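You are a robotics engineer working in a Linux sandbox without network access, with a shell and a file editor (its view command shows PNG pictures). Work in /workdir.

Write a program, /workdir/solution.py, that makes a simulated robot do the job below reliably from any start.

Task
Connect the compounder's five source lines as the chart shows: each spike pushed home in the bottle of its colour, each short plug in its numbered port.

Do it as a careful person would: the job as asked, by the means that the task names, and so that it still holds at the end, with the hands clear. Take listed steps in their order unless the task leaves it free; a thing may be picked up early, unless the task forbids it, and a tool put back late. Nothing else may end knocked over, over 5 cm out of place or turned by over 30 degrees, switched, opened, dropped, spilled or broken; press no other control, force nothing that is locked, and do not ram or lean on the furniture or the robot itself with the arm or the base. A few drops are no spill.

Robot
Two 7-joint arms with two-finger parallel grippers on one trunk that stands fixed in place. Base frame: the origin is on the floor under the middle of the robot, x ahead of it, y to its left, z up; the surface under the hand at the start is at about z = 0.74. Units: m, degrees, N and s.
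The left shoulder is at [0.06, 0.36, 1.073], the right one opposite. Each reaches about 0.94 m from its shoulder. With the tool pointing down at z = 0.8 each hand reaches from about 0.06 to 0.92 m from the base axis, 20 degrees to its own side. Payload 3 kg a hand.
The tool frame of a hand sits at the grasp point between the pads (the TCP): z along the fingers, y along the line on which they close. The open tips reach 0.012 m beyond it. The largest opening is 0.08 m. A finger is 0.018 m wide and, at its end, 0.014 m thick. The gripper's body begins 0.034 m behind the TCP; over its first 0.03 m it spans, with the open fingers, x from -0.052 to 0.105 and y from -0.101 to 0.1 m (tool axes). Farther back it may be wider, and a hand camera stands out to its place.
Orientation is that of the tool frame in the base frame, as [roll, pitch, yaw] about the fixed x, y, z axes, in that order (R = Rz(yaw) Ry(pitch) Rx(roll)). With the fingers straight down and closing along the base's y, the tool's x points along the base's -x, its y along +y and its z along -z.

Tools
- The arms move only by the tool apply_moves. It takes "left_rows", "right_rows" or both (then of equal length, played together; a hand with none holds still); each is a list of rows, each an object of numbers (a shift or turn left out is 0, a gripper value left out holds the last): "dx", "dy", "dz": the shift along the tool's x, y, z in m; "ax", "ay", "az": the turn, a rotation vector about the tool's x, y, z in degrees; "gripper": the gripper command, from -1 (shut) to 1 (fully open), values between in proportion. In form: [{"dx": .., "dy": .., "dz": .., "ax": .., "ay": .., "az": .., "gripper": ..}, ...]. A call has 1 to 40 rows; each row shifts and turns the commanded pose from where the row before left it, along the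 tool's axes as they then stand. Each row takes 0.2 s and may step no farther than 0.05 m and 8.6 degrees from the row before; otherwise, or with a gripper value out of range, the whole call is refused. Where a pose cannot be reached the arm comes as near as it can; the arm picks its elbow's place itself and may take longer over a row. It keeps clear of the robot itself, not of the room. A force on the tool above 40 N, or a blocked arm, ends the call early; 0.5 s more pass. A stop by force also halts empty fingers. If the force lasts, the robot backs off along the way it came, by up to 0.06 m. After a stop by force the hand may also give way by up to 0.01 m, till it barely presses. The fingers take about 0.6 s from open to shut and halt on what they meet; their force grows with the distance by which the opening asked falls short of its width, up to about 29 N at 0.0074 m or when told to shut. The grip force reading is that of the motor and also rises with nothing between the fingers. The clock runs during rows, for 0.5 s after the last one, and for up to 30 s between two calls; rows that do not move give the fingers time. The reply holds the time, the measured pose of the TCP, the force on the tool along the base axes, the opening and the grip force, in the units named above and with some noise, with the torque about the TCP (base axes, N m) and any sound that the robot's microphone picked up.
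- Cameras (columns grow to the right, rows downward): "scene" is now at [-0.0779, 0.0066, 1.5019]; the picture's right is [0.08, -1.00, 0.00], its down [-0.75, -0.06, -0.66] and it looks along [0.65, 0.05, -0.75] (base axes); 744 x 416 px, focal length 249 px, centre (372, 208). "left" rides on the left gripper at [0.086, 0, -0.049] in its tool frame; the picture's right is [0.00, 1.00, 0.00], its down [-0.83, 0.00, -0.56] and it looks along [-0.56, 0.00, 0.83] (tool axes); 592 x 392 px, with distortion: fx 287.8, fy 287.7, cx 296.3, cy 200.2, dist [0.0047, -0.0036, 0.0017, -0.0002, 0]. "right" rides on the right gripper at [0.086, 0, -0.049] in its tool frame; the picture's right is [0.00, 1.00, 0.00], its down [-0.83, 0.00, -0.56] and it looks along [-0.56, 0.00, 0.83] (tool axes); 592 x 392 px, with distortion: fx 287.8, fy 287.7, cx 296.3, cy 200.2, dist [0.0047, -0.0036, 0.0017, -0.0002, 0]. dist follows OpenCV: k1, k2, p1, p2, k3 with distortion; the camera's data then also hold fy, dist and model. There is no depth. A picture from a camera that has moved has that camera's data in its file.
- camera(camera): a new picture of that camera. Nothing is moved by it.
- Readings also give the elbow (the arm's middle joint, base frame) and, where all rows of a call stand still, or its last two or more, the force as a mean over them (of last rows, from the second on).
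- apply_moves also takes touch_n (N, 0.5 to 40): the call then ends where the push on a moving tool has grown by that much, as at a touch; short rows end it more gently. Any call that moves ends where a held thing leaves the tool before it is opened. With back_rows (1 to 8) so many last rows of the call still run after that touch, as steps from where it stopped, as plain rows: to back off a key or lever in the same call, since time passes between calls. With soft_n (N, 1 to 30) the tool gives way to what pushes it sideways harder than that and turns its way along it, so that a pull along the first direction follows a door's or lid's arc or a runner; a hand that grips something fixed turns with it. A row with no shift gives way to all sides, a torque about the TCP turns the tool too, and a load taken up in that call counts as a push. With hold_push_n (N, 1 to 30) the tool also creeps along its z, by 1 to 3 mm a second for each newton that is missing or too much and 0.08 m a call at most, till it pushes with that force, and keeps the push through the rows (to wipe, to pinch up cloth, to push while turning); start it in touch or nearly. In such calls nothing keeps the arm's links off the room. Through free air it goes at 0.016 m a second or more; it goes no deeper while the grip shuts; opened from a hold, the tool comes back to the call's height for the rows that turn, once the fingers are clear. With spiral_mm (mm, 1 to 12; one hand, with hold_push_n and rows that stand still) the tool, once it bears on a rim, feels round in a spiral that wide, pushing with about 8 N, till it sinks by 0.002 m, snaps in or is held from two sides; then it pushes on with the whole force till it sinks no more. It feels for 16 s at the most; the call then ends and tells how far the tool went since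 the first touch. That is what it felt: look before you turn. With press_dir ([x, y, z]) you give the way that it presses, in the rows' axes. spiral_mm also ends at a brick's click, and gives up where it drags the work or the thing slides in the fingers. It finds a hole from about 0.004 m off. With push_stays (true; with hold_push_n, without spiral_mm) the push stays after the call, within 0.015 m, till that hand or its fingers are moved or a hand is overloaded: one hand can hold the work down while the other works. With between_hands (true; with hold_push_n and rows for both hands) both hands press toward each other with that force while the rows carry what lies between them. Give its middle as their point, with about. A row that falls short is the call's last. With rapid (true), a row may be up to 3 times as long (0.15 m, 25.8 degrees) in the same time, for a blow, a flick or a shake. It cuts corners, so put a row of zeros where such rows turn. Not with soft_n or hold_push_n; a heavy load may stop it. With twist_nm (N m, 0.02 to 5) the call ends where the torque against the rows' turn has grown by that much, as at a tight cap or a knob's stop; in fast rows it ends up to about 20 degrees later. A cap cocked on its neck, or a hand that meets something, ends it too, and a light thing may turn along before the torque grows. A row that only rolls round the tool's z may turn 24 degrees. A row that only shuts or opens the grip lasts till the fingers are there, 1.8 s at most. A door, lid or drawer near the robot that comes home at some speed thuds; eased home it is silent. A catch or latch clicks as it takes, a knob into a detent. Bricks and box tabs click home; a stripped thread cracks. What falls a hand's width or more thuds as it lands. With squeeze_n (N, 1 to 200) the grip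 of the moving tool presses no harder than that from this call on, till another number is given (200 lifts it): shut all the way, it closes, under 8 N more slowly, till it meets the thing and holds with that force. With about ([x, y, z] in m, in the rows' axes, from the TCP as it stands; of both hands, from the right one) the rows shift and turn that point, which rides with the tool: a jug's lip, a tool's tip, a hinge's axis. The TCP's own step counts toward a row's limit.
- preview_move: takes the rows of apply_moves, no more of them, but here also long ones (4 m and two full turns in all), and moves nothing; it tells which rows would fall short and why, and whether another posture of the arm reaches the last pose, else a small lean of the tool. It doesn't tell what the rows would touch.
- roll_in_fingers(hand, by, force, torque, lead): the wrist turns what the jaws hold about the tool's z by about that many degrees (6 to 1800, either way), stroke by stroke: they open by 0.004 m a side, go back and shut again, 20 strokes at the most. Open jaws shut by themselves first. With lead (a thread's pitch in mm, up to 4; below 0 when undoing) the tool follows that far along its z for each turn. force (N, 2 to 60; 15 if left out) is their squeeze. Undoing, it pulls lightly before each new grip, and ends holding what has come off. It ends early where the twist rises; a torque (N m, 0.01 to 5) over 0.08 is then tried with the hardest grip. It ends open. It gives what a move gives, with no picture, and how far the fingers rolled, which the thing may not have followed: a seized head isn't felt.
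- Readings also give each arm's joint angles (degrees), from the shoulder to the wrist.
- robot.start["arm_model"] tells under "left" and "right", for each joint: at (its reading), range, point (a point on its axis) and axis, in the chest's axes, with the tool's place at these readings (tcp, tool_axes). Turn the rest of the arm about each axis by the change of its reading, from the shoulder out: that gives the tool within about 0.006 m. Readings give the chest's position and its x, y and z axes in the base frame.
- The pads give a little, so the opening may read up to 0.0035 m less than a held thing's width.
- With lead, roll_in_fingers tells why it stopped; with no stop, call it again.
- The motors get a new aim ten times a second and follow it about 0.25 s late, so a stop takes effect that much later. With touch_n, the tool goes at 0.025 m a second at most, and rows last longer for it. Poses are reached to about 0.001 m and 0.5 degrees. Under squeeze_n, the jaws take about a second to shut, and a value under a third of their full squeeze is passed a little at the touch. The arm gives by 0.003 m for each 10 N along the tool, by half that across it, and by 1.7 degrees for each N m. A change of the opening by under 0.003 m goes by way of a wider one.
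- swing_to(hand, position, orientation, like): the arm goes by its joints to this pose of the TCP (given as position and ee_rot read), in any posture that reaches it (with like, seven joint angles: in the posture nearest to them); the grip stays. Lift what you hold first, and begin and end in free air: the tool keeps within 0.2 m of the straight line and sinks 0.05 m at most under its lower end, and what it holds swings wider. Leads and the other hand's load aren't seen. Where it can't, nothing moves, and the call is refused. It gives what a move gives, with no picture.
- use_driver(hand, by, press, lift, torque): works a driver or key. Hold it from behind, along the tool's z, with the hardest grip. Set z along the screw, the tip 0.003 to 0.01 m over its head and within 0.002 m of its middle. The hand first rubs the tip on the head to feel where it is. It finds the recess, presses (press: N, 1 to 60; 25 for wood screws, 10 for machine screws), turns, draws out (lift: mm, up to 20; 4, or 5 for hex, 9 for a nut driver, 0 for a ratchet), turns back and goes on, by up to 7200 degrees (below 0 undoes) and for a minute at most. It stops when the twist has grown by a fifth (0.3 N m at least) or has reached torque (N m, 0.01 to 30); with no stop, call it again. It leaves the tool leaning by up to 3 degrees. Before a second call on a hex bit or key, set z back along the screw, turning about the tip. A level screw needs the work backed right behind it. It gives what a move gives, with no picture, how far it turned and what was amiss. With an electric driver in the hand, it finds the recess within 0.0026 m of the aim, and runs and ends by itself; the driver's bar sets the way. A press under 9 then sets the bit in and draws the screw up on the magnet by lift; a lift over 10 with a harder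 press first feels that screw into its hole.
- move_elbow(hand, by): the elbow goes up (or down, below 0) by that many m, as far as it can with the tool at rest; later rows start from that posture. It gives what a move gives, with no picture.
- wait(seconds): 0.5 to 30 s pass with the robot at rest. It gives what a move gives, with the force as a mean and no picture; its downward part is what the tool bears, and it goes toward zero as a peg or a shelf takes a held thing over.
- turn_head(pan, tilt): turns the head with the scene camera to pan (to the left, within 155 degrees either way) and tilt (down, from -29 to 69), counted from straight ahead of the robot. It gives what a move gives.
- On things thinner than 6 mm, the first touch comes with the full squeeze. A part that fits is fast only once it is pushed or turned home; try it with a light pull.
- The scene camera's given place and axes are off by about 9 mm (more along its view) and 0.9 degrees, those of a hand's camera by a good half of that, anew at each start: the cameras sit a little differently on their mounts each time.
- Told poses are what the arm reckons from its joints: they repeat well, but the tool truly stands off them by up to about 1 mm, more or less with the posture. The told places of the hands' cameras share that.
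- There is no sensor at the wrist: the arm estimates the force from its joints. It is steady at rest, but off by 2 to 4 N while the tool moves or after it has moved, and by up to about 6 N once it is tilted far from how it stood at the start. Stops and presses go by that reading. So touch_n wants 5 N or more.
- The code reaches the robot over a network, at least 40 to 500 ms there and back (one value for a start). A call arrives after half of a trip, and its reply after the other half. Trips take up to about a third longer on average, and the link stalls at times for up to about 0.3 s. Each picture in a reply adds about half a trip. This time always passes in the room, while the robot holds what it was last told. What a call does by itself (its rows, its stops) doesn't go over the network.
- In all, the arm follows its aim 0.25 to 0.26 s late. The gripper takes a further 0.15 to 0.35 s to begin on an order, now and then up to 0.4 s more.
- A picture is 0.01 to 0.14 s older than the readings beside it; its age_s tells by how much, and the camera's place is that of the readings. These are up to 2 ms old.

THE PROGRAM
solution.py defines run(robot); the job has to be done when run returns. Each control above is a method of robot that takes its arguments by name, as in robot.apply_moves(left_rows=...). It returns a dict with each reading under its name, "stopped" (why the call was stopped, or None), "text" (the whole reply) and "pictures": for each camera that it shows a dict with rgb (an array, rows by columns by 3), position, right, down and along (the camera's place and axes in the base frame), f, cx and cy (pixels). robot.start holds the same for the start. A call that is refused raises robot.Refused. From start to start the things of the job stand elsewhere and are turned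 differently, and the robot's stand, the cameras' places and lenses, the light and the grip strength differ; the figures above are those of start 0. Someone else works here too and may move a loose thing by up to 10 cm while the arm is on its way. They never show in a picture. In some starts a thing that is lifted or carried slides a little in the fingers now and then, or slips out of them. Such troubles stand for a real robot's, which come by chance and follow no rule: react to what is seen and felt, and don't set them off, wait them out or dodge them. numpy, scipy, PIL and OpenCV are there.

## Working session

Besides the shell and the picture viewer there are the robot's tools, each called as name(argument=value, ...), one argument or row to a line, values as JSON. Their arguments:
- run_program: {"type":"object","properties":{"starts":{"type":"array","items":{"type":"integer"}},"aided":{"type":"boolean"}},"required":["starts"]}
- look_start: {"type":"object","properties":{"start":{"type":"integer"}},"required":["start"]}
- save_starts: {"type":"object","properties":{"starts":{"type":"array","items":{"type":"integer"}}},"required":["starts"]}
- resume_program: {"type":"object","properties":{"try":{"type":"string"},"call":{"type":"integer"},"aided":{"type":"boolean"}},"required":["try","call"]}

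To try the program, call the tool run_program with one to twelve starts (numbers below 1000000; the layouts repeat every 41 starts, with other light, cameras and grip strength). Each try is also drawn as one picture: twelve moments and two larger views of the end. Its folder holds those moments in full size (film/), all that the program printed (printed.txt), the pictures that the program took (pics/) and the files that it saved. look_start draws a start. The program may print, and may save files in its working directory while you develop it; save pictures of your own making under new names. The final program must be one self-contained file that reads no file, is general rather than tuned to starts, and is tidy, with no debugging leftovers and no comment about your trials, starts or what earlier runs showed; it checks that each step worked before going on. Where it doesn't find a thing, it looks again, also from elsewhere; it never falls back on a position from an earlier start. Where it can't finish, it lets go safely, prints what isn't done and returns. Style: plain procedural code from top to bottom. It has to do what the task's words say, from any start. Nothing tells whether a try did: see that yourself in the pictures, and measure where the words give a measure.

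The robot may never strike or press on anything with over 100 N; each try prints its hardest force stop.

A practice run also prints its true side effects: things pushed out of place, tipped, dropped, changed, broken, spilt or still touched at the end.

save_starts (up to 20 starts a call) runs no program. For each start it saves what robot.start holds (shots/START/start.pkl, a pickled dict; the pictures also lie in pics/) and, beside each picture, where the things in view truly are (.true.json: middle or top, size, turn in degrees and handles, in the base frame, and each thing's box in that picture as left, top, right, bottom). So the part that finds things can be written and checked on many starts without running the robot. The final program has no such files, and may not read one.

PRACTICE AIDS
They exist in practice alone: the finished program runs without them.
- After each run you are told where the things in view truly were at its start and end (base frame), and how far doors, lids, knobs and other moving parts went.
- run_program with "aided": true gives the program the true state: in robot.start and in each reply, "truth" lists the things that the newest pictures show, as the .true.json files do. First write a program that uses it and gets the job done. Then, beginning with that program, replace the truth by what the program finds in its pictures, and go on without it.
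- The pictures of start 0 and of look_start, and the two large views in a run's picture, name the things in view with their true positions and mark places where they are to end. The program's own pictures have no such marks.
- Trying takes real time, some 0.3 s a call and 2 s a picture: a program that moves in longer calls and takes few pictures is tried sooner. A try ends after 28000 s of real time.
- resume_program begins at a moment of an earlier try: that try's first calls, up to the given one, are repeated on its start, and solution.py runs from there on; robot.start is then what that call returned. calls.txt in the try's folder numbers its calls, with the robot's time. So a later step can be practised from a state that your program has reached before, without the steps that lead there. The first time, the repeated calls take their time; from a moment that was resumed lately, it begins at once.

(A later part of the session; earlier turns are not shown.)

```bash
cd /workdir; cat src/e_plan.py
```

```text
# ---------------------------------------------------------------- planning

def anchor_of(colour):
    """Where a line's cable leaves its seated end, or None if it is loose."""
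    if (colour, "plug") in state["seated"]:
        return port_of(colour, 0.04)
    if (colour, "spike") in state["seated"]:
        return cap_of(colour) + 0.05 * UP
    return None


def turning_point(colour):
    """The place in front of the compounder where a hand turns level for this line's spike, and back."""
    return at_height((port_of(colour) + cap_of(colour)) / 2 - 0.18 * toward(state["unit"][2]), HOVER_Z)


def level_posture(hand, colour):
    """Best heading and joint angles for a level hand at a bottle, with their worth; None if there are none."""
    turns = np.repeat([-12.0, -6.0, 0.0, 6.0, 12.0], 24)
    yaws = state["unit"][2] + turns
    angles = LEVEL_POSTURE + np.random.default_rng(0).normal(0.0, 20.0, (len(turns), 7))
    margins = []
    for place in (cap_of(colour) + 0.06 * UP, cap_of(colour) + 0.02 * UP, turning_point(colour)):
        angles, margin = inverse(hand, place, level_tool(yaws), angles)
        margins.append(margin)
    margin = np.min(margins[1:], 0)
    worth = np.minimum(margin, 30.0) - 0.05 * np.abs(angles - LEVEL_POSTURE).max(1) - 0.5 * np.abs(turns)
    best = np.where(margin > 8.0, worth, -np.inf).argmax()
    return (yaws[best], angles[best], worth[best]) if margin[best] > 8.0 else None


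def plan_seating():
    """Note for each connector which hands can seat it, the better one first."""
    state["level"] = {(hand, colour): level_posture(hand, colour) for hand in HANDS for colour in HUES}
    state["able"] = {}
    for colour in HUES:
        state["able"][colour, "plug"] = [hand for hand in HANDS
                                         if within_reach(hand, port_of(colour, 0.01), state["unit"][2])]
        state["able"][colour, "spike"] = sorted((hand for hand in HANDS if state["level"][hand, colour]),
                                                key=lambda hand: -state["level"][hand, colour][2])


def seating_risk(hand, colour, kind, places, yaws):
    """From 0 to 3, how much a line's cable will be in the way if a hand seats a connector that lies so.

    The cable of a seated spike arches to the side of the hand that seated it, which should not be over an open cap.
    If the hand has twisted it on the way, the arch is so wide that it catches on the hand.
    """
    if kind == "plug":
        return np.zeros(np.shape(yaws))
    bottle, side = state["bottles"].index(colour), SIDE[hand]
    over_cap = side * SLOTS[bottle] < 0.0 and (state["bottles"][bottle - side], kind) not in state["seated"]
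    way = bearing(places - port_of(colour))
    as_laid = side * way % 360.0 - 360.0 + side * ((yaws - way + 180.0) % 360.0 - 180.0)
    as_taken = wrist_turn(hand, places, yaws) + side * shoulder_bearing(hand, places)
    return over_cap + 2.0 * (np.abs(as_taken - as_laid) > 180.0)


def hand_room(points, yaws):
    """How far the body and camera of a hand that is down on the table stay from all obstacles."""
    body = np.meshgrid(np.linspace(-0.03, 0.03, 4), np.linspace(-0.101, 0.101, 11))
    camera = np.meshgrid(np.linspace(-0.105, 0.052, 9), np.linspace(-0.05, 0.05, 6))
    ahead, left = (np.r_[a.ravel(), b.ravel()] for a, b in zip(body, camera))
    return on_map(state["room"], in_base(frames(points, yaws), ahead, left, 0.0)).min(1)


def can_grasp(hand, points, yaws, *spare):
    return np.all([within_reach(hand, at_height(points, z), yaws, *spare) for z in (GRASP_Z, LOOK_Z, HOVER_Z)], 0)


def untried(points, yaws):
    """Whether grasps differ from all those that have failed; a cable that was missed may arch over a stretch."""
    fresh = np.ones(np.shape(yaws), bool)
    for part, point, yaw in state["failed"]:
        if part == "cable":
            fresh &= level_distance(points, point) > 0.04
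        else:
            fresh &= (level_distance(points, point) > 0.01) | (np.abs(angle_between(yaws, yaw) - 90.0) < 70.0)
    return fresh


def white_parts(line):
    """Points on the flange and pin of a line's spike."""
    if "spike" not in line["ends"]:
        return np.zeros((0, 3))
    place, yaw = line["ends"]["spike"]
    return in_base((*place[:2], yaw), np.array([0.022, 0.022, 0.022, 0.028, 0.034, 0.039]),
                   np.array([-0.008, 0.0, 0.008, 0.0, 0.0, 0.0]), TABLE)


def points_of(colours):
    """Points on these lines, and one far away so that there is always a nearest."""
    lines = [line for colour, line in state["lines"].items() if colour in colours]
    return np.vstack([[[-1.0, 0.0, TABLE]]] + [line["points"] for line in lines] + [white_parts(line) for line in lines])


def other_lines(colour):
    return points_of(set(HUES) - {colour})


def gap_to(points, places):
    return cKDTree(points[:, :2]).query(places[..., :2])[0]


def lies_under(colour, other):
    """Whether another line crosses over this one: it was laid later, or it makes a gap in this one."""
    line, later = state["lines"][colour], state["laid"][other] - state["laid"][colour]
    spots = line["points"] if later > 0 else line["gaps"] if later == 0 else []
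    return other != colour and len(spots) > 0 and cdist(spots, state["lines"][other]["points"]).min() < 0.004


def connector_grasp(colour, kind):
    """Hand, point, heading and opening for a connector that can be picked up and seated; else None."""
    line = state["lines"].get(colour)
    if not line or kind not in line["ends"]:
        return None
    place, yaw = line["ends"][kind]
    point, width = place - GRIP_BACK[kind] * toward(yaw), WIDTH[kind] + 0.008
    own = np.vstack([line["points"], white_parts(line)])
    for points, half_width in ((own, 0.014), (other_lines(colour), 0.0)):
        ahead, left = np.abs(in_frame((*point[:2], yaw), points))
        if np.any((ahead < 0.012) & (left >= half_width) & (left < width / 2 + 0.0155)):
            return None
    ahead, left = in_frame((*place[:2], yaw), other_lines(colour))
    if np.any((ahead > -0.025) & (ahead < TIP[kind] + 0.002) & (np.abs(left) < 0.008)):
        return None
    if hand_room(point[None], np.array([yaw]))[0] < 0.012 or not untried(point, yaw):
        return None
    risk = {hand: seating_risk(hand, colour, kind, point, yaw) for hand in HANDS}
    bearable = len(state["shifted"][colour, kind]) + state["setbacks"][colour]
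    hands = [hand for hand in state["able"][colour, kind] if can_grasp(hand, point, yaw) and risk[hand] <= bearable]
    if kind == "plug":
        hands.sort(key=lambda hand: -SIDE[hand] * point[1])
    hands.sort(key=lambda hand: (risk[hand], level_distance(pose(hand)[0], point) > 0.03))
    return (hands[0], point, yaw, width) if hands else None


def free_lengths(colour):
    """For each point of a line, how far it is along the cable from the end that hangs lowest from a pinch there."""
    line, anchor = state["lines"][colour], anchor_of(colour)
    sides = np.array([line["along"], line["along"].max() - line["along"]])
    if anchor is None:
        return LINE - sides.min(0)
    ends = line["points"][sides.argmin(1)]
    if "spike" in line["ends"]:
        return sides[level_distance(ends, line["ends"]["spike"][0]).argmin()] + 0.025
    gaps = level_distance(ends, anchor)
    return np.maximum(LINE - 0.04 - gaps.min() - sides[gaps.argmin()], 0.05)


def cable_grasp(colour, anyhow=False):
    """Hand, point, heading and opening to pinch a line's cable, or anyhow any part of it; None if there is no room."""
    line = state["lines"].get(colour)
    if not line:
        return None
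    own, foreign = line["points"], other_lines(colour)
    picks = np.argsort(line["along"])[::10]
    near = cdist(own[picks], own) < 0.007
    spots = near @ own / near.sum(1, keepdims=True)
    ends = np.array(line["thick"] + [own[line["along"].argmin()], own[line["along"].argmax()]])
    usable = (anyhow | (cdist(spots, ends).min(1) > 0.03)) & (gap_to(foreign, spots) > 0.012)
    if anchor_of(colour) is not None:
        usable &= level_distance(spots, anchor_of(colour)) > 0.06
    if not usable.any():
        return None
    turns = np.arange(0.0, 360.0, 15.0)
    spots, picks = np.repeat(spots[usable], len(turns), 0), np.repeat(picks[usable], len(turns))
    yaws = np.tile(turns, usable.sum())
    nearby = np.vstack([own, white_parts(line), foreign[gap_to(own, foreign) < 0.06]])
    ahead, left = np.abs(in_frame(frames(spots, yaws), nearby))
    left[ahead > 0.012] = 1.0
    left, outside = np.hsplit(left, [len(own) + anyhow * len(white_parts(line))])
    widths = np.full(len(spots), 0.022)
    for _ in range(4):      # open wider till no finger comes down on the line itself
        beside = np.where(left < widths[:, None] / 2 + 0.016, left, 0.0).max(1)
        widths = np.maximum(widths, 2.0 * beside + 0.01)
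    inside = left < widths[:, None] / 2
    remote = np.abs(line["along"] - line["along"][picks, None]) > 0.045
    doubled = np.any(inside[:, :len(own)] & remote, 1) | ((inside.sum(1) > 75) & (not anyhow))
    spare = np.hstack([np.where(inside, 1.0, left), outside]).min(1) - widths / 2 - 0.014
    room = hand_room(spots, yaws)
    wanted = 0.1 if anchor_of(colour) is not None else LINE if anyhow else LINE / 2
    worth = (6.0 * np.minimum(spare, 0.008) + 3.0 * np.minimum(room, 0.035) - 3.0 * widths - 0.15 * doubled
             - 0.5 * np.abs(free_lengths(colour)[picks] - wanted))
    worth[(widths > (0.08 if anyhow else 0.056)) | (spare < 0.002) | (room < 0.007) | ~untried(spots, yaws)] = -np.inf
    worths = []
    for hand in HANDS:
        stays = (level_distance(spots, pose(hand)[0]) < 0.012) & (angle_between(yaws, heading(hand)) < 16.0)
        worths.append(np.where(can_grasp(hand, spots, yaws), worth + 0.05 * (stays + SIDE[hand] * spots[:, 1]), -np.inf))
    which, i = np.unravel_index(np.argmax(worths), (2, len(spots)))
    return (HANDS[which], spots[i], yaws[i], widths[i]) if np.isfinite(worths[which][i]) else None


def table_spots():
    """Spots on the free table that have room for a hand."""
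    spots = state["cells"][::10, ::10].reshape(-1, 3)
    return spots[(on_map(state["room"], spots) > 0.08) & (on_map(state["edge_room"], spots) > 0.04)
                 & (spots[:, 0] < 0.72)]


def lane_worth(colour, kind, places, yaws, lanes, spread=0.0):
    """How good it is to lay a line along lanes, so that an end comes to lie at places with these headings.

    A doubled line lies by spread to either side of its lane.
    """
    others = other_lines(colour)
    loose = points_of([other for other in HUES if other != colour and anchor_of(other) is None])
    end = in_base(frames(places, yaws), np.array([-0.04, 0.0, 0.04]), 0.0, TABLE)
    edge_room = on_map(state["edge_room"], np.hstack([end, lanes])).min(1) - spread
    worth = (1.5 * np.minimum(gap_to(others, end).min(1) - spread, 0.07)
             + 0.5 * np.minimum(gap_to(others, lanes) - spread, 0.04).mean(1)
             + 3.0 * np.minimum(gap_to(loose, lanes).min(1) - spread, 0.035)
             + 2.0 * np.minimum(hand_room(places, yaws) - spread, 0.05)
             + 3.0 * np.minimum(edge_room, 0.055) + 10.0 * np.minimum(edge_room, 0.02)
             + 3.0 * np.minimum(on_map(state["room"], lanes).min(1) - spread, 0.03))
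    for gain, spare, spare_turn in ((0.1, 0.0, 0.0), (0.05, 0.015, 10.0), (0.03, 0.03, 20.0), (0.02, 0.03, 45.0)):
        worth += gain * np.max([can_grasp(hand, places, yaws, spare + spread / 2, spare_turn)
                                * 0.5 ** seating_risk(hand, colour, kind, places, yaws)
                                for hand in state["able"][colour, kind]], 0)
    return worth


def passable(hand, points, yaws):
    """Whether a hand reaches all of each row of poses without having to unwind its wrist."""
    return within_reach(hand, points, yaws).all(1) & (np.abs(np.diff(wrist_turn(hand, points, yaws))) < 120.0).all(1)


def plug_route(hand, colour):
    """Poses from overhead down to a port, along which a hand that holds the plug lays the line out.

    The route is as long as the line, so that no slack is left to go astray.
    """
    lead, first, pause, second = (grid.reshape(-1, 1) for grid in np.meshgrid(
        np.arange(0.0, 0.21, 0.025), np.arange(-150.0, 151.0, 15.0), [0.0, 0.06], [-90.0, -45.0, 0.0, 45.0, 90.0]))
    stride, bend = 0.02, np.radians(0.06)       # bend: the cable that a degree of turn takes up
    along = np.arange(0.0, LINE - 0.08, stride)
    again = lead + bend * np.abs(first) + pause
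    yaws = state["unit"][2] + 180.0 + sum(np.sign(turn) * np.clip((along - start) / bend, 0.0, np.abs(turn))
                                          for start, turn in ((lead, first), (again, second)))
    lanes = port_of(colour, 0.05) + stride * (np.cumsum(toward(yaws), 1) - toward(yaws))
    route = at_height(lanes, np.interp((along / along[-2]) ** 0.85, [0.0, 1.0], [PORT_Z + PORT_VIEW, CARRY_Z]))[:, :-1]
    turns = SIDE[hand] * (yaws[:, :-1] - 180.0 - shoulder_bearing(hand, route))
    lags = turns - np.clip(turns, -190.0, 100.0)        # the hand points along the lane as far as its wrist turns
    headings, lag = yaws[:, :-1] - 180.0 - SIDE[hand] * lags, np.abs(lags).max(1)
    depth, side = in_frame(state["unit"], lanes)
    open_slots = [slot for slot, other in zip(SLOTS, state["chart"]) if other != colour and anchor_of(other) is None]
    before_port = np.any([np.abs(side - slot) < 0.02 for slot in open_slots + [np.inf]], 0)
    worth = (lane_worth(colour, "spike", lanes[:, -1], yaws[:, -1], lanes)
             - 0.4 * np.where(before_port, np.maximum(depth + 0.17, 0.0), 0.0).max(1)
             - 0.0002 * (np.abs(first) + 1.5 * np.abs(second))[:, 0] - 0.0004 * lag - 0.05 * lanes[:, -1, 0])
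    usable = passable(hand, route, headings) & (lag < 75.0) & ((again + bend * np.abs(second))[:, 0] < along[-1] - 0.1)
    if not usable.any():
        raise Setback(f"there is no lane for the {colour} line")
    i = np.where(usable, worth, -np.inf).argmax()
    return route[i, ::-1], headings[i, ::-1]


def cable_route(hand, colour, kind):
    """Point overhead, last point and heading for a hand that pinches a cable, to lay it out so that an end lies well."""
    line, anchor, position = state["lines"][colour], anchor_of(colour), pose(hand)[0]
    lengths, distances = free_lengths(colour), level_distance(line["points"], position)
    hang = min(lengths[distances.argmin()], LINE - 0.05)
    if anchor is None and hang < 0.35:
        spread, twists = 0.04, [90.0, -90.0]
    else:
        freer = line["points"][np.where(distances < 0.02, lengths, np.inf).argmin()] - position
        spread, twists = 0.0, [0.0 if freer @ toward(heading(hand)) > 0.0 else 180.0]
    spots = table_spots()
    spot, outward, twist = (grid.ravel() for grid in np.meshgrid(range(len(spots)), np.arange(0.0, 360.0, 20.0), twists))
    places, yaws = spots[spot], outward + twist
    lanes = places[:, None] - np.linspace(0.0, hang - 0.05, 8)[:, None] * toward(outward)[:, None]
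    route = np.stack([at_height(places + 0.01 * toward(outward), TABLE + hang + 0.06),
                      at_height(lanes[:, -1], GRASP_Z + 0.016)], 1)
    usable = (passable(hand, route, yaws[:, None]) & (hand_room(route[:, 1], yaws) > 0.025)
              & (on_map(state["edge_room"], route[:, 1]) > 0.04))
    if anchor is not None:
        bend = 0.0004 * angle_between(bearing(places - anchor), state["unit"][2] + 180.0)
        usable &= ((np.linalg.norm(route - anchor, axis=2).max(1) < LINE - 0.08 - hang - bend)
                   & (angle_between(outward, bearing(places - anchor)) < 80.0))
    for place, yaw in state["shifted"][colour, kind][-4:]:       # what has not helped is not done again
        usable &= (level_distance(places, place) > 0.06) | (angle_between(outward, yaw) > 30.0)
    if not usable.any():
        raise Setback(f"there is no free place for the {colour} line")
    places, outward, lanes, route, yaws = (values[usable] for values in (places, outward, lanes, route, yaws))
    worth = (lane_worth(colour, kind, places, outward, lanes, spread) - 0.03 * level_distance(places, position)
             - 0.00004 * angle_between(yaws, heading(hand)))
    i = worth.argmax()
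    state["shifted"][colour, kind].append((places[i], outward[i]))
    return *route[i], yaws[i]


def clearance(points):
    return np.minimum(on_map(state["room"], points), gap_to_unit(points))


def is_caught(colour):
    """Whether a loose line may run under the compounder or upset something, and drawing it away is still of use."""
    if colour not in state["lines"] or anchor_of(colour) is not None or state["freed"].count(colour) >= 4:
        return False
    points = state["lines"][colour]["points"]
    return gap_to_unit(points).min() < 0.008 or on_map(state["tall_room"], points).min() < 0.02


def freeing_goal(hand, colour):
    """Where a hand that holds a line goes, to draw it away along the table from what it is nearest to."""
    line, position, anchor = state["lines"][colour], pose(hand)[0], anchor_of(colour)
    gaps = clearance(line["points"])
    lengths = np.abs(line["along"] - line["along"][level_distance(line["points"], position).argmin()])
    touching = gaps < gaps.min() + 0.004
    i = np.where(touching, lengths, np.inf).argmin()
    outward, pull = (grid.ravel() for grid in np.meshgrid(np.arange(0.0, 360.0, 5.0), np.arange(-0.13, 0.28, 0.04)))
    goals = at_height(line["points"][i] + (lengths[i] + pull)[:, None] * toward(outward), GRASP_Z + 0.03)
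    yaws = np.full(len(goals), heading(hand))
    ways = np.linspace(position, goals, 17)[1:]
    room = np.min([hand_room(points, yaws) for points in ways], 0)
    gain = clearance(line["points"][i] + 0.05 * toward(outward)) - gaps[i]
    usable = (can_grasp(hand, goals, yaws) & (room > 0.004) & (gain > 0.008) & (lengths[i] + pull > 0.05)
              & (on_map(state["edge_room"], goals) > 0.05)
              & (gap_to(on_unit(-0.03, SLOTS, 0.0), ways[4:]).min(0) > 0.06))
    if anchor is not None:
        usable &= level_distance(goals, anchor) < 0.25
    if not usable.any():
        raise Setback(f"there is no room to draw the {colour} line away")
    worth = (np.minimum(room, 0.02) + 0.3 * np.minimum(hand_room(goals, yaws), 0.05) + 0.5 * gain
             - 0.3 * np.abs(pull - 0.07 - np.ptp(lengths[touching])) - 0.5 * np.maximum(goals[:, 0] - 0.7, 0.0))
    return goals[np.where(usable, worth, -np.inf).argmax()]


def resting_place(hand, colour):
    """A free spot near a hand where it can put down what it holds of a line."""
    position = pose(hand)[0]
    spots = table_spots()
    yaws = np.full(len(spots), heading(hand))
    usable = can_grasp(hand, spots, yaws) & (hand_room(spots, yaws) > 0.02)
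    if anchor_of(colour) is not None:
        usable &= level_distance(spots, anchor_of(colour)) < 0.28
    worth = (np.minimum(gap_to(other_lines(colour), spots), 0.06) + np.minimum(on_map(state["edge_room"], spots), 0.12)
             - 0.2 * level_distance(spots, position))
    return spots[np.where(usable, worth, -np.inf).argmax()] if usable.any() else position
```

```bash
cd /workdir; cat src/f_work.py
```

```text
# ---------------------------------------------------------------- picking up and putting down

def pick_up(colour, part, plan):
    """Close a hand on a connector or the cable. Gives the hand, or None if a close look shows no way to."""
    grasp = plan()
    for _ in range(4):
        if grasp is None:
            return None
        hand, point, yaw, width = grasp
        use(hand)
        if level_distance(pose(hand)[0], point) > 0.03 or angle_between(heading(hand), yaw) > 20.0:
            rise(hand, HOVER_Z)
            fly(hand, np.array([min(point[0], BACK - 0.11), point[1], HOVER_Z]), yaw, width=width)
            lift_elbow(hand)
            if point[0] > BACK - 0.11:
                move(hand, at_height(point, HOVER_Z), step=0.03)
        move(hand, at_height(point, LOOK_Z), tool(yaw), step=0.03)
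        absorb(hand, take(hand))
        read_map()
        grasp = plan()
        if grasp and grasp[0] == hand and level_distance(grasp[1], point) < 0.015 and angle_between(grasp[2], yaw) < 20.0:
            state["failed"].append((part, *grasp[1:3]))
            close_on(colour, part, *grasp)
            state["failed"].pop()
            return hand
    return None


def close_on(colour, part, hand, point, yaw, width):
    """Go down to the table with the fingers round a part and close them."""
    move(hand, at_height(point, GRASP_Z + 0.05), tool(yaw), step=0.03, width=width)
    move(hand, at_height(point, GRASP_Z + 0.022), tool(yaw), step=0.015)
    touched = not slide(hand, at_height(point, GRASP_Z), tool(yaw), step=0.004, touch_n=8.0)
    if part not in WIDTH and not touched:
        touched = not slide(hand, at_height(point, GRASP_Z - 0.005), step=0.001, touch_n=6.0)
    if pose(hand)[0][2] > GRASP_Z + 0.0012:
        raise Setback(f"a finger came down on something beside the {colour} {part}")
    for _ in range(3):
        if touched:
            slide(hand, pose(hand)[0] + 0.001 * UP)     # pads that touch the table stick on it
        touched = not grip(hand, 0.0)
        if not touched:
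            break
    if not HELD_WIDTH[part][0] < opening(hand) < HELD_WIDTH[part][1]:
        raise Setback(f"the fingers did not close on the {colour} {part}")
    state["held"] = part
    state["laid"][colour] = max(state["laid"].values()) + 1


def holding(hand):
    return state["held"] is not None and opening(hand) > (0.009 if state["held"] in WIDTH else 0.0008)


def check_hold(hand, colour):
    if not holding(hand):
        raise Setback(f"the {colour} {state['held']} slipped out of the fingers")


def let_go(hand, width=0.03):
    grip(hand, width)
    state["held"] = None


def hoist(hand, overhead, yaw):
    """Lift a line till it hangs free, and take it round the compounder's front to a point overhead."""
    position, yaw_now = pose(hand)[0], heading(hand)
    inward = toward(shoulder_bearing(hand, position) + 180.0)
    tops = at_height(position + np.arange(0.0, 0.4, 0.02)[:, None] * inward, overhead[2])
    top = tops[within_reach(hand, tops, yaw_now).argmax()]
    travel(hand, np.array([position + 0.08 * UP, top]), np.full(2, yaw_now), step=0.03, ramp=3)
    front = on_unit(-0.12, np.array([-1.0, 1.0]) * UNIT_HALF_WIDTH, 0.0)[:, 0].min()
    if top[0] > front and on_map(state["room"], np.linspace(top, overhead, 20)).min() < 0.1:
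        exits = top + np.array([[front - top[0], aside, 0.0] for aside in (0.0, 0.04, -0.04, 0.08, -0.08, 0.12, -0.12)])
        room = on_map(state["room"], np.linspace(top, exits, 12)[1:]).clip(max=0.07).sum(0)
        fly(hand, exits[(room * within_reach(hand, exits, yaw_now)).argmax()], yaw_now, step=0.03, ramp=6)
    fly(hand, overhead, yaw, step=0.03, ramp=6)


def free_line(colour):
    """Draw a line gently out of a tight spot; to lift it there might drag along or upset what it touches."""
    def plan():
        return cable_grasp(colour) or cable_grasp(colour, anyhow=True)
    if colour in state["lines"] and not cable_grasp(colour):
        survey_round(colour)
    hand = pick_up(colour, "line", plan)
    if hand is None:
        raise Setback(f"the {colour} line cannot be taken where it lies")
    source, goal = pose(hand)[0], freeing_goal(hand, colour)
    forget(colour)
    move(hand, source + 0.015 * UP, step=0.01)
    drawn = slide(hand, goal, step=0.005, touch_n=15.0)
    let_go(hand, max(0.03, opening(hand) + 0.015))
    if not drawn:
        raise Setback(f"the {colour} line is held fast")
    state["freed"].append(colour)
    look_back(hand, (source + goal) / 2, source)
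    check_seats()


def shift_line(colour, kind):
    """Pinch a line's cable and lay it out afresh, so that this end can be picked up.

    If that has not helped, a loose line is lifted by its spike, so that a fold or a twist falls out of it.
    """
    by_spike = anchor_of(colour) is None and len(state["shifted"][colour, kind]) % 2
    hand = by_spike and pick_up(colour, "spike", lambda: connector_grasp(colour, "spike"))
    hand = hand or pick_up(colour, "cable", lambda: cable_grasp(colour))
    if hand is None:
        raise Setback(f"the {colour} cable cannot be pinched where it lies")
    source = pose(hand)[0]
    overhead, finish, yaw = cable_route(hand, colour, kind)
    forget(colour)
    if anchor_of(colour) is None:
        hoist(hand, overhead, yaw)
    else:
        lifted = source + 0.08 * UP + 0.03 * toward(bearing(anchor_of(colour) - source))
        travel(hand, np.array([lifted, overhead]), np.array([heading(hand), yaw]), step=0.02, ramp=4)
    check_hold(hand, colour)
    route = np.array([overhead - 0.075 * UP, finish + 0.024 * UP, finish])
    travel(hand, route, np.full(3, yaw), step=0.02, ramp=3)
    let_go(hand)
    look_back(hand, (overhead + finish) / 2, source)


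def look_back(hand, place, source):
    """Look at where a line has been laid, and at where it came from."""
    survey(hand, at_height(place, TABLE))
    if level_distance(place, source) > 0.12:
        survey(hand, at_height(source, TABLE))


# ---------------------------------------------------------------- seating

def track_unit(hand, shot):
    """Find the compounder in a picture, or else in further ones, and follow it if it has been moved."""
    unit = find_housing(shot)
    for distance in (0.33, 0.42):
        if unit is None:
            shot = front_view(hand, distance)
            unit = find_housing(shot)
    if unit is None:
        raise Setback("the compounder was not found again")
    if level_distance(in_base(unit, 0.0, SLOTS, 0.0), on_unit(0.0, SLOTS, 0.0)).max() > 0.003:
        state["units"] = {other: known + unit - state["unit"] for other, known in state["units"].items()}
        state["unit"] = unit
        plan_seating()
    return shot


def check_seats():
    """Look at the compounder from the front, and take off the list what has come out of it."""
    hand = state["hand"]
    rise(hand, HOVER_Z)
    shot = track_unit(hand, front_view(hand))
    missing = {end for end in state["seated"] if not shows_seated(shot, *end)}
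    for turn in (20.0, -20.0):      # a cable may hide a connector from one side
        if missing:
            shot = front_view(hand, turn=turn)
            missing = {end for end in missing if not shows_seated(shot, *end)}
    state["seated"] -= missing


def push_home(hand, colour, kind, home):
    """Feel for the hole with the held connector and push till it snaps."""
    check_hold(hand, colour)
    since = len(state["sounds"])
    send(hand, [{}] * 3, spiral_mm=4.0, hold_push_n=PUSH[kind], press_dir=[-1.0, 0.0, 0.0])
    position, orientation = pose(hand)
    entered = (position - home) @ orientation[:, 0] < 0.7 * (TIP[kind] - HOME[kind])
    for force in (25.0, 30.0, 30.0):
        if entered and not heard("snap", since):
            send(hand, [{}] * 6, hold_push_n=force, press_dir=[-1.0, 0.0, 0.0])
    if not heard("snap", since):
        if kind == "plug" or not entered:
            raise Setback(f"the {colour} {kind} did not go in")
        spike_tip_depth(hand, colour)
        press_afresh(hand, home, orientation)       # a spike that is half in would lift its bottle if drawn back
    state["seated"].add((colour, kind))
    state["setbacks"][colour] = 0
    let_go(hand)


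def press_afresh(hand, home, level):
    """Take a new hold on a spike that stands in its bottle, and push it on."""
    grip(hand, 0.03)
    slide(hand, home + 0.007 * UP, level, step=0.01)
    grip(hand, 0.0)
    slide(hand, home - 0.012 * UP, level, step=0.002, touch_n=35.0)
    grip(hand, 0.03)


def draw_cable_aside(hand, colour, side):
    """Pinch the cable that comes out from under a spike's flange toward a level hand, and draw it to one side."""
    position, level = pose(hand)
    cap, ahead, left = cap_of(colour), toward(state["unit"][2]), toward(state["unit"][2] + 90.0)
    slide(hand, cap - 0.05 * ahead, tool(bearing(level[:, 2]) + 180.0, -70.0), width=0.06)
    slide(hand, cap - 0.031 * ahead, step=0.004, touch_n=8.0)
    grip(hand, 0.0)
    if HELD_WIDTH["cable"][0] < opening(hand) < HELD_WIDTH["cable"][1]:
        slide(hand, cap - 0.031 * ahead + 0.045 * side * left + 0.004 * UP, step=0.003, touch_n=10.0)
    grip(hand, 0.02)
    slide(hand, pose(hand)[0] + 0.025 * UP)
    slide(hand, position, level)


def settle_spike(hand, colour, home, level, since):
    """True once a spike has snapped in and its flange lies on the cap; a cable may have got in between."""
    for side in (1, -1, 1, -1, 0):
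        slide(hand, home - 0.045 * level[:, 2], level, step=0.015)
        flush = flange_gap(take(hand), colour) < 0.0012
        if flush and heard("snap", since):
            return True
        if side and not flush:
            draw_cable_aside(hand, colour, side)
        if side:
            press_afresh(hand, home, level)
    return False


def seat_plug(hand, colour):
    """Lay the line out in front of the compounder, and push the plug that a hand has picked up into its port."""
    source = pose(hand)[0]
    forget(colour)
    if anchor_of(colour) is None:
        route, yaws = plug_route(hand, colour)
        hoist(hand, route[0], yaws[0])
        check_hold(hand, colour)
        travel(hand, route[1:], yaws[1:], step=0.02, ramp=3)
    else:
        route = port_of(colour, 0.1)[None]
        rise(hand, LOOK_Z)
        fly(hand, port_of(colour, 0.05) + PORT_VIEW * UP, state["unit"][2], step=0.025)
    check_hold(hand, colour)
    shot = take(hand)
    depth = depth_in_hand(shot, colour, "plug")
    if not shows_face(shot):
        track_unit(hand, front_view(hand))
        fly(hand, port_of(colour, 0.05) + PORT_VIEW * UP, state["unit"][2], step=0.025)
    clear, near, home = port_of(colour, GRIP_BACK["plug"] + np.array([0.042, TIP["plug"] + 0.0045, HOME["plug"]]))
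    move(hand, clear + depth * UP, tool(state["unit"][2]))
    slide(hand, near + depth * UP, tool(state["unit"][2]), step=0.004, touch_n=10.0)
    push_home(hand, colour, "plug", home + depth * UP)
    slide(hand, pose(hand)[0] + 0.05 * UP)
    look_back(hand, route[len(route) // 4], source)


def seat_spike(hand, colour):
    """Turn a hand level, so that the spike it has picked up points down, and push that into its bottle."""
    source = pose(hand)[0]
    forget(colour)
    inward = toward(bearing(turning_point(colour) - source))
    route = np.array([source + 0.04 * UP + 0.01 * inward, source + 0.11 * UP + 0.07 * inward, turning_point(colour)])
    travel(hand, route, np.array([heading(hand), heading(hand), state["unit"][2]]), tilt=10.0, step=0.03, ramp=2)
    check_hold(hand, colour)
    track_unit(hand, take(hand))
    if state["level"][hand, colour] is None:
        raise Setback(f"the {colour} bottle is out of the {hand} hand's reach")
    yaw, angles, _ = state["level"][hand, colour]
    ahead, level = toward(yaw), level_tool(yaw)
    lift_elbow(hand, stages=3)
    change_posture(hand, turning_point(colour), level, angles, stages=3)
    move(hand, cap_of(colour) - 0.12 * ahead + 0.08 * UP, level)
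    check_hold(hand, colour)
    cap = cap_of(colour) - spike_tip_depth(hand, colour) * ahead
    move(hand, cap + 0.06 * UP, level)
    slide(hand, cap + (TIP["spike"] + 0.003) * UP, level, step=0.004, touch_n=10.0)
    since, home = len(state["sounds"]), cap + HOME["spike"] * UP
    push_home(hand, colour, "spike", home)
    if not settle_spike(hand, colour, home, level, since):
        state["stuck"].add((colour, "spike"))
    leave_bottle(hand, colour)
    if first_ends():
        survey(hand, at_height((source + port_of(colour, 0.2)) / 2, TABLE))


def shed_cables(hand, angle):
    """Roll a level hand to both sides round the box under its body, to tip off a cable that lies on that."""
    position, level = pose(hand)
    rolls = np.interp(np.arange(1, 41), [0, 10, 30, 40], [0.0, angle, -angle, 0.0])
    orientations = level @ Rotation.from_rotvec(np.outer(rolls, UP), degrees=True).as_matrix()
    follow(hand, position + BOX_DROP * (orientations[:, :, 0] - level[:, 0]), orientations)


def leave_bottle(hand, colour):
    """Draw a level hand back from the bottles without taking a cable along, and turn its fingers down again."""
    position, orientation = pose(hand)
    yaw, depth = state["unit"][2], in_frame(state["unit"], position)[0]
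    place = turning_point(colour) + (0.0 if state["held"] else 0.06) * UP
    if depth > 0.0:
        back = position - (depth - 0.073) * toward(bearing(orientation[:, 2]))
        slide(hand, back, step=0.015)
        for angle in (55.0, 70.0, 80.0):
            slide(hand, at_height(back, HOUSING_Z + 0.15))
            shed_cables(hand, angle)
            if slide(hand, place, touch_n=5.0):
                break
    slide(hand, place)
    angles = inverse(hand, place, tool(yaw), DOWN_POSTURE)[0][0]
    change_posture(hand, place, tool(yaw), angles, stages=3 if state["held"] else 1)


def tidy_up():
    """After a setback: bring the working hand back to pointing down, empty and above the table."""
    hand = state["hand"]
    colour = max(state["laid"], key=state["laid"].get)      # the line that was picked up last
    position, orientation = pose(hand)
    depth, side = in_frame(state["unit"], position)
    if not holding(hand):
        let_go(hand, max(0.022, opening(hand) + 0.008))
    elif depth > -0.05 and abs(side) < UNIT_HALF_WIDTH:
        slide(hand, position + 0.03 * orientation[:, 0], step=0.01)
    if orientation[2, 2] > -0.8:
        leave_bottle(hand, colour)
    if state["held"]:
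        rise(hand, GRASP_Z + 0.08)
        spot = resting_place(hand, colour)
        fly(hand, at_height(spot, GRASP_Z + 0.08), heading(hand), step=0.025)
        move(hand, at_height(spot, GRASP_Z + 0.025))
        slide(hand, at_height(spot, GRASP_Z + 0.003), step=0.004, touch_n=8.0)
        let_go(hand)
    rise(hand, HOVER_Z)
```

```bash
cd /workdir; cat src/z_main.py; cat dev/build.sh dev/su.py dev/e27.py dev/restore.py dev/dbg.py 2>/dev/null; ls dev runs | head -150
```

```text
# ---------------------------------------------------------------- the job

def begin(robot):
    start = robot.start
    state.update(robot=robot, reading=start, sounds=[], model=start["arm_model"], lens={},
                 chest=np.array(start["chest position"]), chest_axes=np.array(start["chest axes"]).T,
                 mount={camera: np.zeros(6) for camera in ("scene",) + HANDS}, units={}, print={}, hand="left",
                 chart=list(HUES), seated=set(), stuck=set(), held=None, failed=[], freed=[],
                 shifted={(colour, kind): [] for colour in HUES for kind in WIDTH},
                 laid=dict.fromkeys(HUES, 0), setbacks=dict.fromkeys(HUES, 0))
    for hand in HANDS:
        position, orientation = pose(hand)
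        camera = start["pictures"][hand]
        state["lens"][hand] = (orientation.T @ (camera["position"] - position), orientation.T @ camera["along"])
    new_map()


def get_bearings():
    """Read the chart and the bottles, calibrate both hands and map the table."""
    for hand in HANDS:
        park(hand)
    state["chart"] = find_unit_and_chart()
    for hand in HANDS:
        state["bottles"] = read_bottles(calibrate(hand))
        survey_side(hand)
    find_table_edge()
    read_map()
    plan_seating()


def look_for(colour):
    """Look over the table, and then farther out, till a line shows."""
    survey_table()
    places = [(0.42, 0.0), (0.36, 0.5), (0.6, 0.55), (0.8, 0.3), (0.36, -0.5), (0.6, -0.55), (0.8, -0.3)]
    for x, y in places:
        if colour not in state["lines"]:
            survey(HANDS[y < 0.0], np.array([x, y, TABLE]))


def open_ends():
    """The connectors that are not seated yet: plugs before spikes."""
    return [(colour, kind) for kind in ("plug", "spike") for colour in state["chart"]
            if (colour, kind) not in state["seated"]]


def first_ends():
    """For each line that is neither connected nor given up, the kind of the end that is to be seated first."""
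    return {colour: kind for colour in state["chart"] for kind in ("spike", "plug")
            if (colour, kind) in open_ends() and state["setbacks"][colour] < 9}


def rank(colour):
    """0 for the line of the middle bottle, up to 2 for those of the outermost."""
    return abs(state["bottles"].index(colour) - len(HUES) // 2)


def lowest_rank(colour):
    """The lowest rank of a line and of the loose ones that it has been lying on from the start."""
    untouched = colour in state["lines"] and not state["laid"][colour]
    under = [other for other in state["lines"] if untouched and anchor_of(other) is None and lies_under(other, colour)]
    return min(map(rank, under + [colour]))


def next_end():
    """The end to work on: a plug if any will do, of a line that lies on top and is easy to pick up.

    Spikes go into the outer bottles first, as a seated spike's cable may fall over the caps farther out.
    So the plugs of those lines come last, which leaves them on top.
    """
    ends = first_ends().items()

    def cost(end):
        colour, kind = end
        order = 15.0 - 1.2 * rank(colour) if kind == "spike" else 1.2 * lowest_rank(colour)
        order += 1.5 * state["setbacks"][colour] - 0.01 * state["laid"][colour]
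        if colour not in state["lines"]:
            return order + 2.0 + state["setbacks"][colour]
        covered = any(lies_under(colour, other) > lies_under(other, colour)
                      for other in state["lines"] if (other, kind) in ends)
        awkward = 0.0 if connector_grasp(colour, kind) else 1.0 if cable_grasp(colour) else 5.0
        return order + 4.0 * is_caught(colour) + 3.0 * covered + awkward
    return min(ends, key=cost)


def line_to_shift(colour):
    """This line; but if that leaves the fingers no room, the one that hems it in most."""
    if colour not in state["lines"] or cable_grasp(colour):
        return colour
    own = state["lines"][colour]["points"]
    closeness = {other: np.mean(gap_to(points_of([other]), own) < 0.03) for other in first_ends()
                 if other != colour and not is_caught(other) and cable_grasp(other)}
    return max(closeness, key=closeness.get) if any(closeness.values()) else colour


def work_on(colour, kind):
    """Seat a connector if it is its turn and it can be picked up as it lies; else see to it that it lies better."""
    if colour not in state["lines"]:
        look_for(colour)
    if is_caught(colour):
        free_line(colour)
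    elif lowest_rank(colour) < rank(colour) and cable_grasp(colour):
        shift_line(colour, kind)
    elif hand := pick_up(colour, kind, lambda: connector_grasp(colour, kind)):
        (seat_plug if kind == "plug" else seat_spike)(hand, colour)
    elif cable_grasp(shifted := line_to_shift(colour)):
        shift_line(shifted, first_ends()[shifted])
    else:
        free_line(colour)


def attempt(step, *arguments):
    """Carry out a step. False, with the reason printed, if it didn't work."""
    try:
        step(*arguments)
    except (Setback, state["robot"].Refused) as setback:
        print(f"Setback: {setback}.")
        return False
    return True


def connect_lines():
    for _ in range(60):
        if not first_ends():
            return
        colour, kind = next_end()
        since = len(state["sounds"])
        worked = attempt(work_on, colour, kind)
        if not worked:
            state["setbacks"][colour] += 1
            if not any(attempt(tidy_up) for _ in range(3)):
                return
        if not worked or heard("pop", since) or not first_ends():
            attempt(check_seats)
            if first_ends():
                attempt(survey_table)


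def run(robot):
    begin(robot)
    if any(attempt(get_bearings) for _ in range(3)):
        connect_lines()
    if state["held"]:
        let_go(state["hand"])
    for hand in HANDS:
        attempt(park, hand)
    for colour, kind in open_ends() + sorted(state["stuck"]):
        print(f"Not done: the {colour} {kind} is not seated.")
cd /workdir; cat src/*.py dev/dbg.py $@ > solution.py; python -m pyflakes solution.py 2>/dev/null | grep -v -e redefinition -e 'imported but'; python -m py_compile solution.py
def setup(robot,run,dump,shot,hand,colour,seated=()):
    undump(robot,f'/workdir/runs/{run}/{dump}')
    d=pickle.load(open(f'/workdir/runs/{run}/s{shot:03d}.pkl','rb'))
    state.update(unit=d['unit'],hand=hand,held='spike',seated=d['seated']); plan_seating()
    yaw=state['level'][hand,colour][0]
    return toward(yaw),level_tool(yaw),toward(yaw+90)
def tell(tag,hand):
    take('scene'); T={t['name']:t for t in state['truth']}
    g=lambda n:(T[n]['centre'],T[n].get('yaw')) if n in T else None
    log(tag,pose(hand)[0],state['reading'][hand+'_force'],pose('left')[0],state['reading']['left_force'],opening(hand),g('phosphate bottle'),g('green line spike'))
    return 'phosphate bottle' in T and np.hypot(T['phosphate bottle']['centre'][0]-0.698,T['phosphate bottle']['centre'][1]-0.022)>0.012
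def run(robot):
    undump(robot,'/workdir/runs/042_start26/d0098held.pkz'); colour='green'; hand='right'
    source = pose(hand)[0]
    move(hand, source + 0.01 * UP, step=0.01)
    out=toward(state['unit'][2]-90); e=on_unit(0.005,-0.15,source[2]+0.01); r=level_distance(source,e)
    slide(hand,e+(r-0.01)*out,step=0.01); tell('round',hand)
    hold_unit_down('left'); tell('held',hand)
    for i in range(10):
        ok=slide(hand,pose(hand)[0]+0.012*out,step=0.002)
        if tell('pull',hand) or not ok: break
    slide(hand,pose(hand)[0]-0.025*out,step=0.005)
    rise('left',TRAVEL_Z); park('left')
    for a in (-120,-150,-180,-210,-240):
        r=level_distance(pose(hand)[0],e)
        slide(hand,e+(r-0.02)*toward(state['unit'][2]+a),step=0.012)
        slide(hand,pose(hand)[0]+0.1*toward(state['unit'][2]+a),step=0.004,touch_n=12.0); tell(f'peel {a} {level_distance(pose(hand)[0],e):.3f}',hand)
    let_go(hand); survey(hand,on_unit(-0.05,-0.15,TABLE)); tell('end',hand)
def restore(robot,lay,pk):
    st=pickle.load(open(f'/workdir/shots/{lay}/start.pkl','rb'))
    class R: start=st
    begin(R); state['robot']=robot; state['reading']=robot.start
    d=pickle.load(open(pk,'rb')); state.update(unit=d['unit'],mount=d['mount'],seated=d['seated'],hand=d['shot']['camera'],bottles=['red','yellow','blue','green','purple'],chart=['yellow','green','red','purple','blue'])
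    state['units']={h:d['unit'] for h in HANDS}
    plan_seating()
    return d
def spy(hand,target,yaw,tilt=20.0,dist=0.45):
    o=OTHER[hand]; look_at(o,np.array(target),dist,yaw,tilt)


# ------------------------------------------------------------ development only
import pickle, time, functools, traceback
np.set_printoptions(precision=4,suppress=True,linewidth=200)
LOG=open('log.txt','w',buffering=1); NSHOT=[0]; NMAP=[0]
def log(*a): print(f"[{state['reading']['t']:.0f}]",*a,file=LOG)
def take(camera):
    r=state['robot'].camera(camera=camera); listen(r); shot=dict(r['pictures'][camera],camera=camera); NSHOT[0]+=1
    state['truth']=r.get('truth')
    pickle.dump(dict(shot=shot,truth=r.get('truth'),reading={k:v for k,v in state['reading'].items() if k not in('pictures','truth')},
        unit=state.get('unit'),mount=dict(state['mount']),seated=set(state['seated'])),open(f's{NSHOT[0]:03d}.pkl','wb'))
    log('   shot',NSHOT[0],camera)
    return balanced(shot)
COL=dict(red=(255,0,0),yellow=(255,220,0),green=(0,200,0),blue=(40,90,255),purple=(200,0,255))
def mapview():
    im=np.full(MAP_SHAPE+(3,),150,np.uint8); im[state['marked']]=120; im[state['room']==0]=40; im[~state['on_table']]=(110,80,60)
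    for c in HUES: im[state['coloured'][c]]=np.array(COL[c])//2
    px=lambda p:(int(round((p[1]-MAP_ORIGIN[1])/CELL)),int(round((p[0]-MAP_ORIGIN[0])/CELL)))
    for c,l in state['lines'].items(): im[l['mask']]=COL[c]
    for c,l in state['lines'].items():
        for k,(p,h) in l['ends'].items(): cv2.line(im,px(p),px(p+0.04*toward(h)),(255,255,255) if k=='spike' else (0,0,0),2)
    if ROUTE[0] is not None:
        for p in ROUTE[0]: cv2.circle(im,px(p),1,(0,255,255),-1)
    return im
_read_map=read_map
def read_map():
    _read_map(); cv2.imwrite(f'm{NSHOT[0]:03d}.png',mapview()[::-1,::-1,::-1])
_keep=keep
def keep(reply):
    _keep(reply)
    ex=[l for l in reply['text'].splitlines() if l.startswith('heard')]
    st=(reply["stopped"] or "").replace("; the commanded pose is now the measured one","").replace("stopped in ","")[:90]
    if (st or ex) and "as was asked" not in st and not ("sank" in st and ex): log("   !",st,ex,np.array(reply[state["hand"]+"_position"]),reply[state["hand"]+"_force"])
    return reply
def traced(name,show=False):
    f=globals()[name]
    def g(*a,**k):
        if not show: log(name,*[x for x in a if not callable(x)])
        try: r=f(*a,**k)
        except Exception as e:
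            if not getattr(e,'told',0): log('  FAIL in',name,type(e).__name__,e,pose(state['hand'])[0],joints(state['hand']),opening(state['hand'])); e.told=1
            raise
        if show: log('  ',name,'->',r)
        return r
    globals()[name]=g
for n in ('work_on','shift_line','tidy_up','look_for','leave_bottle','press_afresh','survey_table'): traced(n)
for n in ('cable_route',): traced(n,True)
ROUTE=[None]
_plug_route=plug_route
def plug_route(hand,colour):
    r,y=_plug_route(hand,colour); ROUTE[0]=r; log('   route',r[0],y[0].round(),'spike at',(r[0]-0.02*toward(y[0]))[:2]); return r,y
_seat_plug=seat_plug
def seat_plug(hand,colour):
    _seat_plug(hand,colour); l=state['lines'].get(colour)
    if l and 'spike' in l['ends'] and ROUTE[0] is not None:
        r=ROUTE[0]; y=bearing(r[0]-r[1]); p,h=l['ends']['spike']
        log('   landed',np.round(in_frame((*(r[0]+0.02*toward(y))[:2],y),p),3),round((h-y+180)%360-180),'graspable' if connector_grasp(colour,'spike') else 'NOT graspable')
    else: log('   landed ?')
_push_home=push_home
def push_home(hand,colour,kind,home):
    n=len(state['sounds']); t=state['reading']['t']; _push_home(hand,colour,kind,home); p,o=pose(hand)
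    log('   pushed',colour,kind,((p-home)@o).round(4),state['sounds'][n:],round(state['reading']['t']-t))
_change_posture=change_posture
def change_posture(hand,goal,orientation,angles,stages=1):
    if abs(orientation[2,2])>0.9 and abs(pose(hand)[1][2,2])>0.9: log('   elbow',hand,joints(hand).round(),stages)
    _change_posture(hand,goal,orientation,angles,stages)
_attempt=attempt
def attempt(step,*a):
    ok=_attempt(step,*a)
    if not ok: log('  SETBACK in',getattr(step,'__name__',''),a)
    return ok
_close_on=close_on
def close_on(colour,part,hand,point,yaw,width):
    o=''
    for t in state['truth'] or []:
        if part in WIDTH and t['name']==f'{colour} line {part}':
            ht=(t['yaw']+90-yaw+90)%180-90+yaw; e=point+GRIP_BACK[part]*toward(yaw)-(np.array(t['centre'])-toward(ht)*(0.004 if part=='plug' else 0.013))
            o=f"err {e@toward(ht)*1e3:.1f} {e@toward(ht+90)*1e3:.1f} {yaw-ht:.0f} z {t['centre'][2]} tilt {t.get('tilt')}"
    if part=='spike': o+=f' risk {seating_risk(hand,colour,part,point,yaw)}'
    log('   grasp',hand,point[:2],round(yaw),round(width,3),o)
    _close_on(colour,part,hand,point,yaw,width); log('   closed',opening(hand),pose(hand)[0][2].round(4))
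for n in ('free_line','check_seats','survey_round'): traced(n)
for n in ('freeing_goal',): traced(n,True)
_match_housing=match_housing
def match_housing(shot,unit,margin,turns,cell):
    r=_match_housing(shot,unit,margin,turns,cell)
    if cell<0.001: log('   housing %.2f'%r[0],(np.array(in_frame(state['unit'],r[1]))*1e3).round(1),round(r[1][2]-state['unit'][2],1))
    return r
_shows_face=shows_face
def shows_face(shot):
    r=_shows_face(shot)
    if not r: log('   FACE NOT SEEN')
    return r
_shows_seated=shows_seated
def shows_seated(shot,colour,kind):
    r=_shows_seated(shot,colour,kind)
    if not r and pose(shot['camera'])[0][2]>0.9: log('   NOT SEEN seated',colour,kind)
    return r
_depth_in_hand=depth_in_hand
def depth_in_hand(shot,colour,kind):
    r=_depth_in_hand(shot,colour,kind); p,o=pose(shot['camera'])
    log('   depth %.1f'%(r*1e3),[(o.T@(np.array(t['centre'])-p)*1e3).round(1) for t in state['truth'] or [] if t['name']==f'{colour} line {kind}'],opening(shot['camera']))
    return r
_pivot_in_hand=pivot_in_hand
def pivot_in_hand(shot,colour,depth):
    r=_pivot_in_hand(shot,colour,depth); log('   pivot',r,[t.get('tilt') for t in state['truth'] or [] if t['name']==f'{colour} line spike']); return r
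NDUMP=[0]
def dump(tag=''):
    NDUMP[0]+=1; import gzip
    s={k:v for k,v in state.items() if k not in('robot','cells','reading','room','tall_room','edge_room','truth')}
    s['shots']=[]; s['t']=state['reading']['t']
    pickle.dump(s,gzip.open(f'd{int(s["t"]):04d}{tag}.pkz','wb',compresslevel=1))
def undump(robot,f):
    import gzip
    new_map(); state.update(pickle.load(gzip.open(f,'rb'))); state.update(robot=robot,reading=robot.start,truth=None); _read_map()
_work_on=work_on
def work_on(colour,kind):
    dump(); _work_on(colour,kind)
_flange_gap=flange_gap
def flange_gap(shot,colour):
    r=_flange_gap(shot,colour); log('   gap',colour,'%.2f'%(r*1e3)); return r
traced('draw_cable_aside')
dev:
build.sh
cr.py
ctruth.pkl
dbg.py
depths.pkl
e1.py
e10.py
e11.py
e12.py
e13.py
e14.py
e15.py
e16.py
e17.py
e18.py
e19.py
e2.py
e20.py
e21.py
e22.py
e23.py
e24.py
e25.py
e26.py
e27.py
e28.py
e29.py
e3.py
e30.py
e31.py
e32.py
e4.py
e5.py
e6.py
e7.py
e8.py
e9.py
ed.py
env.py
g1.py
geo.py
geo2.py
geo3.py
held.pkl
jump.py
kin.py
kin2.py
lg.sh
lib0.py
lib1.py
lib2.py
mont.py
mv.py
profiles.pkl
restore.py
sh.py
spikes.pkl
src_v1
src_v2
src_v3
src_v4
src_v5
src_v6
src_v7
su.py
sv.py
t1.py
t10.py
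t11.py
t12.py
t13.py
t14.py
t15.py
t16.py
t17.py
t18.py
t19.py
t2.py
t20.py
t3.py
t4.py
t5.py
t6.py
t7.py
t8.py
t9.py
vw.py
x0.pkl
z1.py
z2.py
z3.py
z4.py
z5.py
z6.py
zoom.py

runs:
002_start1
003_start0
004_start0
005_start0
006_start0
007_start0
008_start0
008_start1
008_start11
008_start16
008_start17
008_start19
008_start2
008_start4
008_start5
008_start7
008_start8
008_start9
009_start0
010_start0
011_start0
012_start0
013_start0
014_start0
015_start0
016_start0
016_start2
016_start5
016_start9
017_start0
017_start1
017_start10
017_start16
017_start17
017_start18
017_start19
017_start2
017_start4
017_start5
017_start6
017_start9
018_start0
018_start19
018_start2
018_start5
019_start1
019_start10
019_start18
019_start2
020_start1
020_start19
020_start2
```

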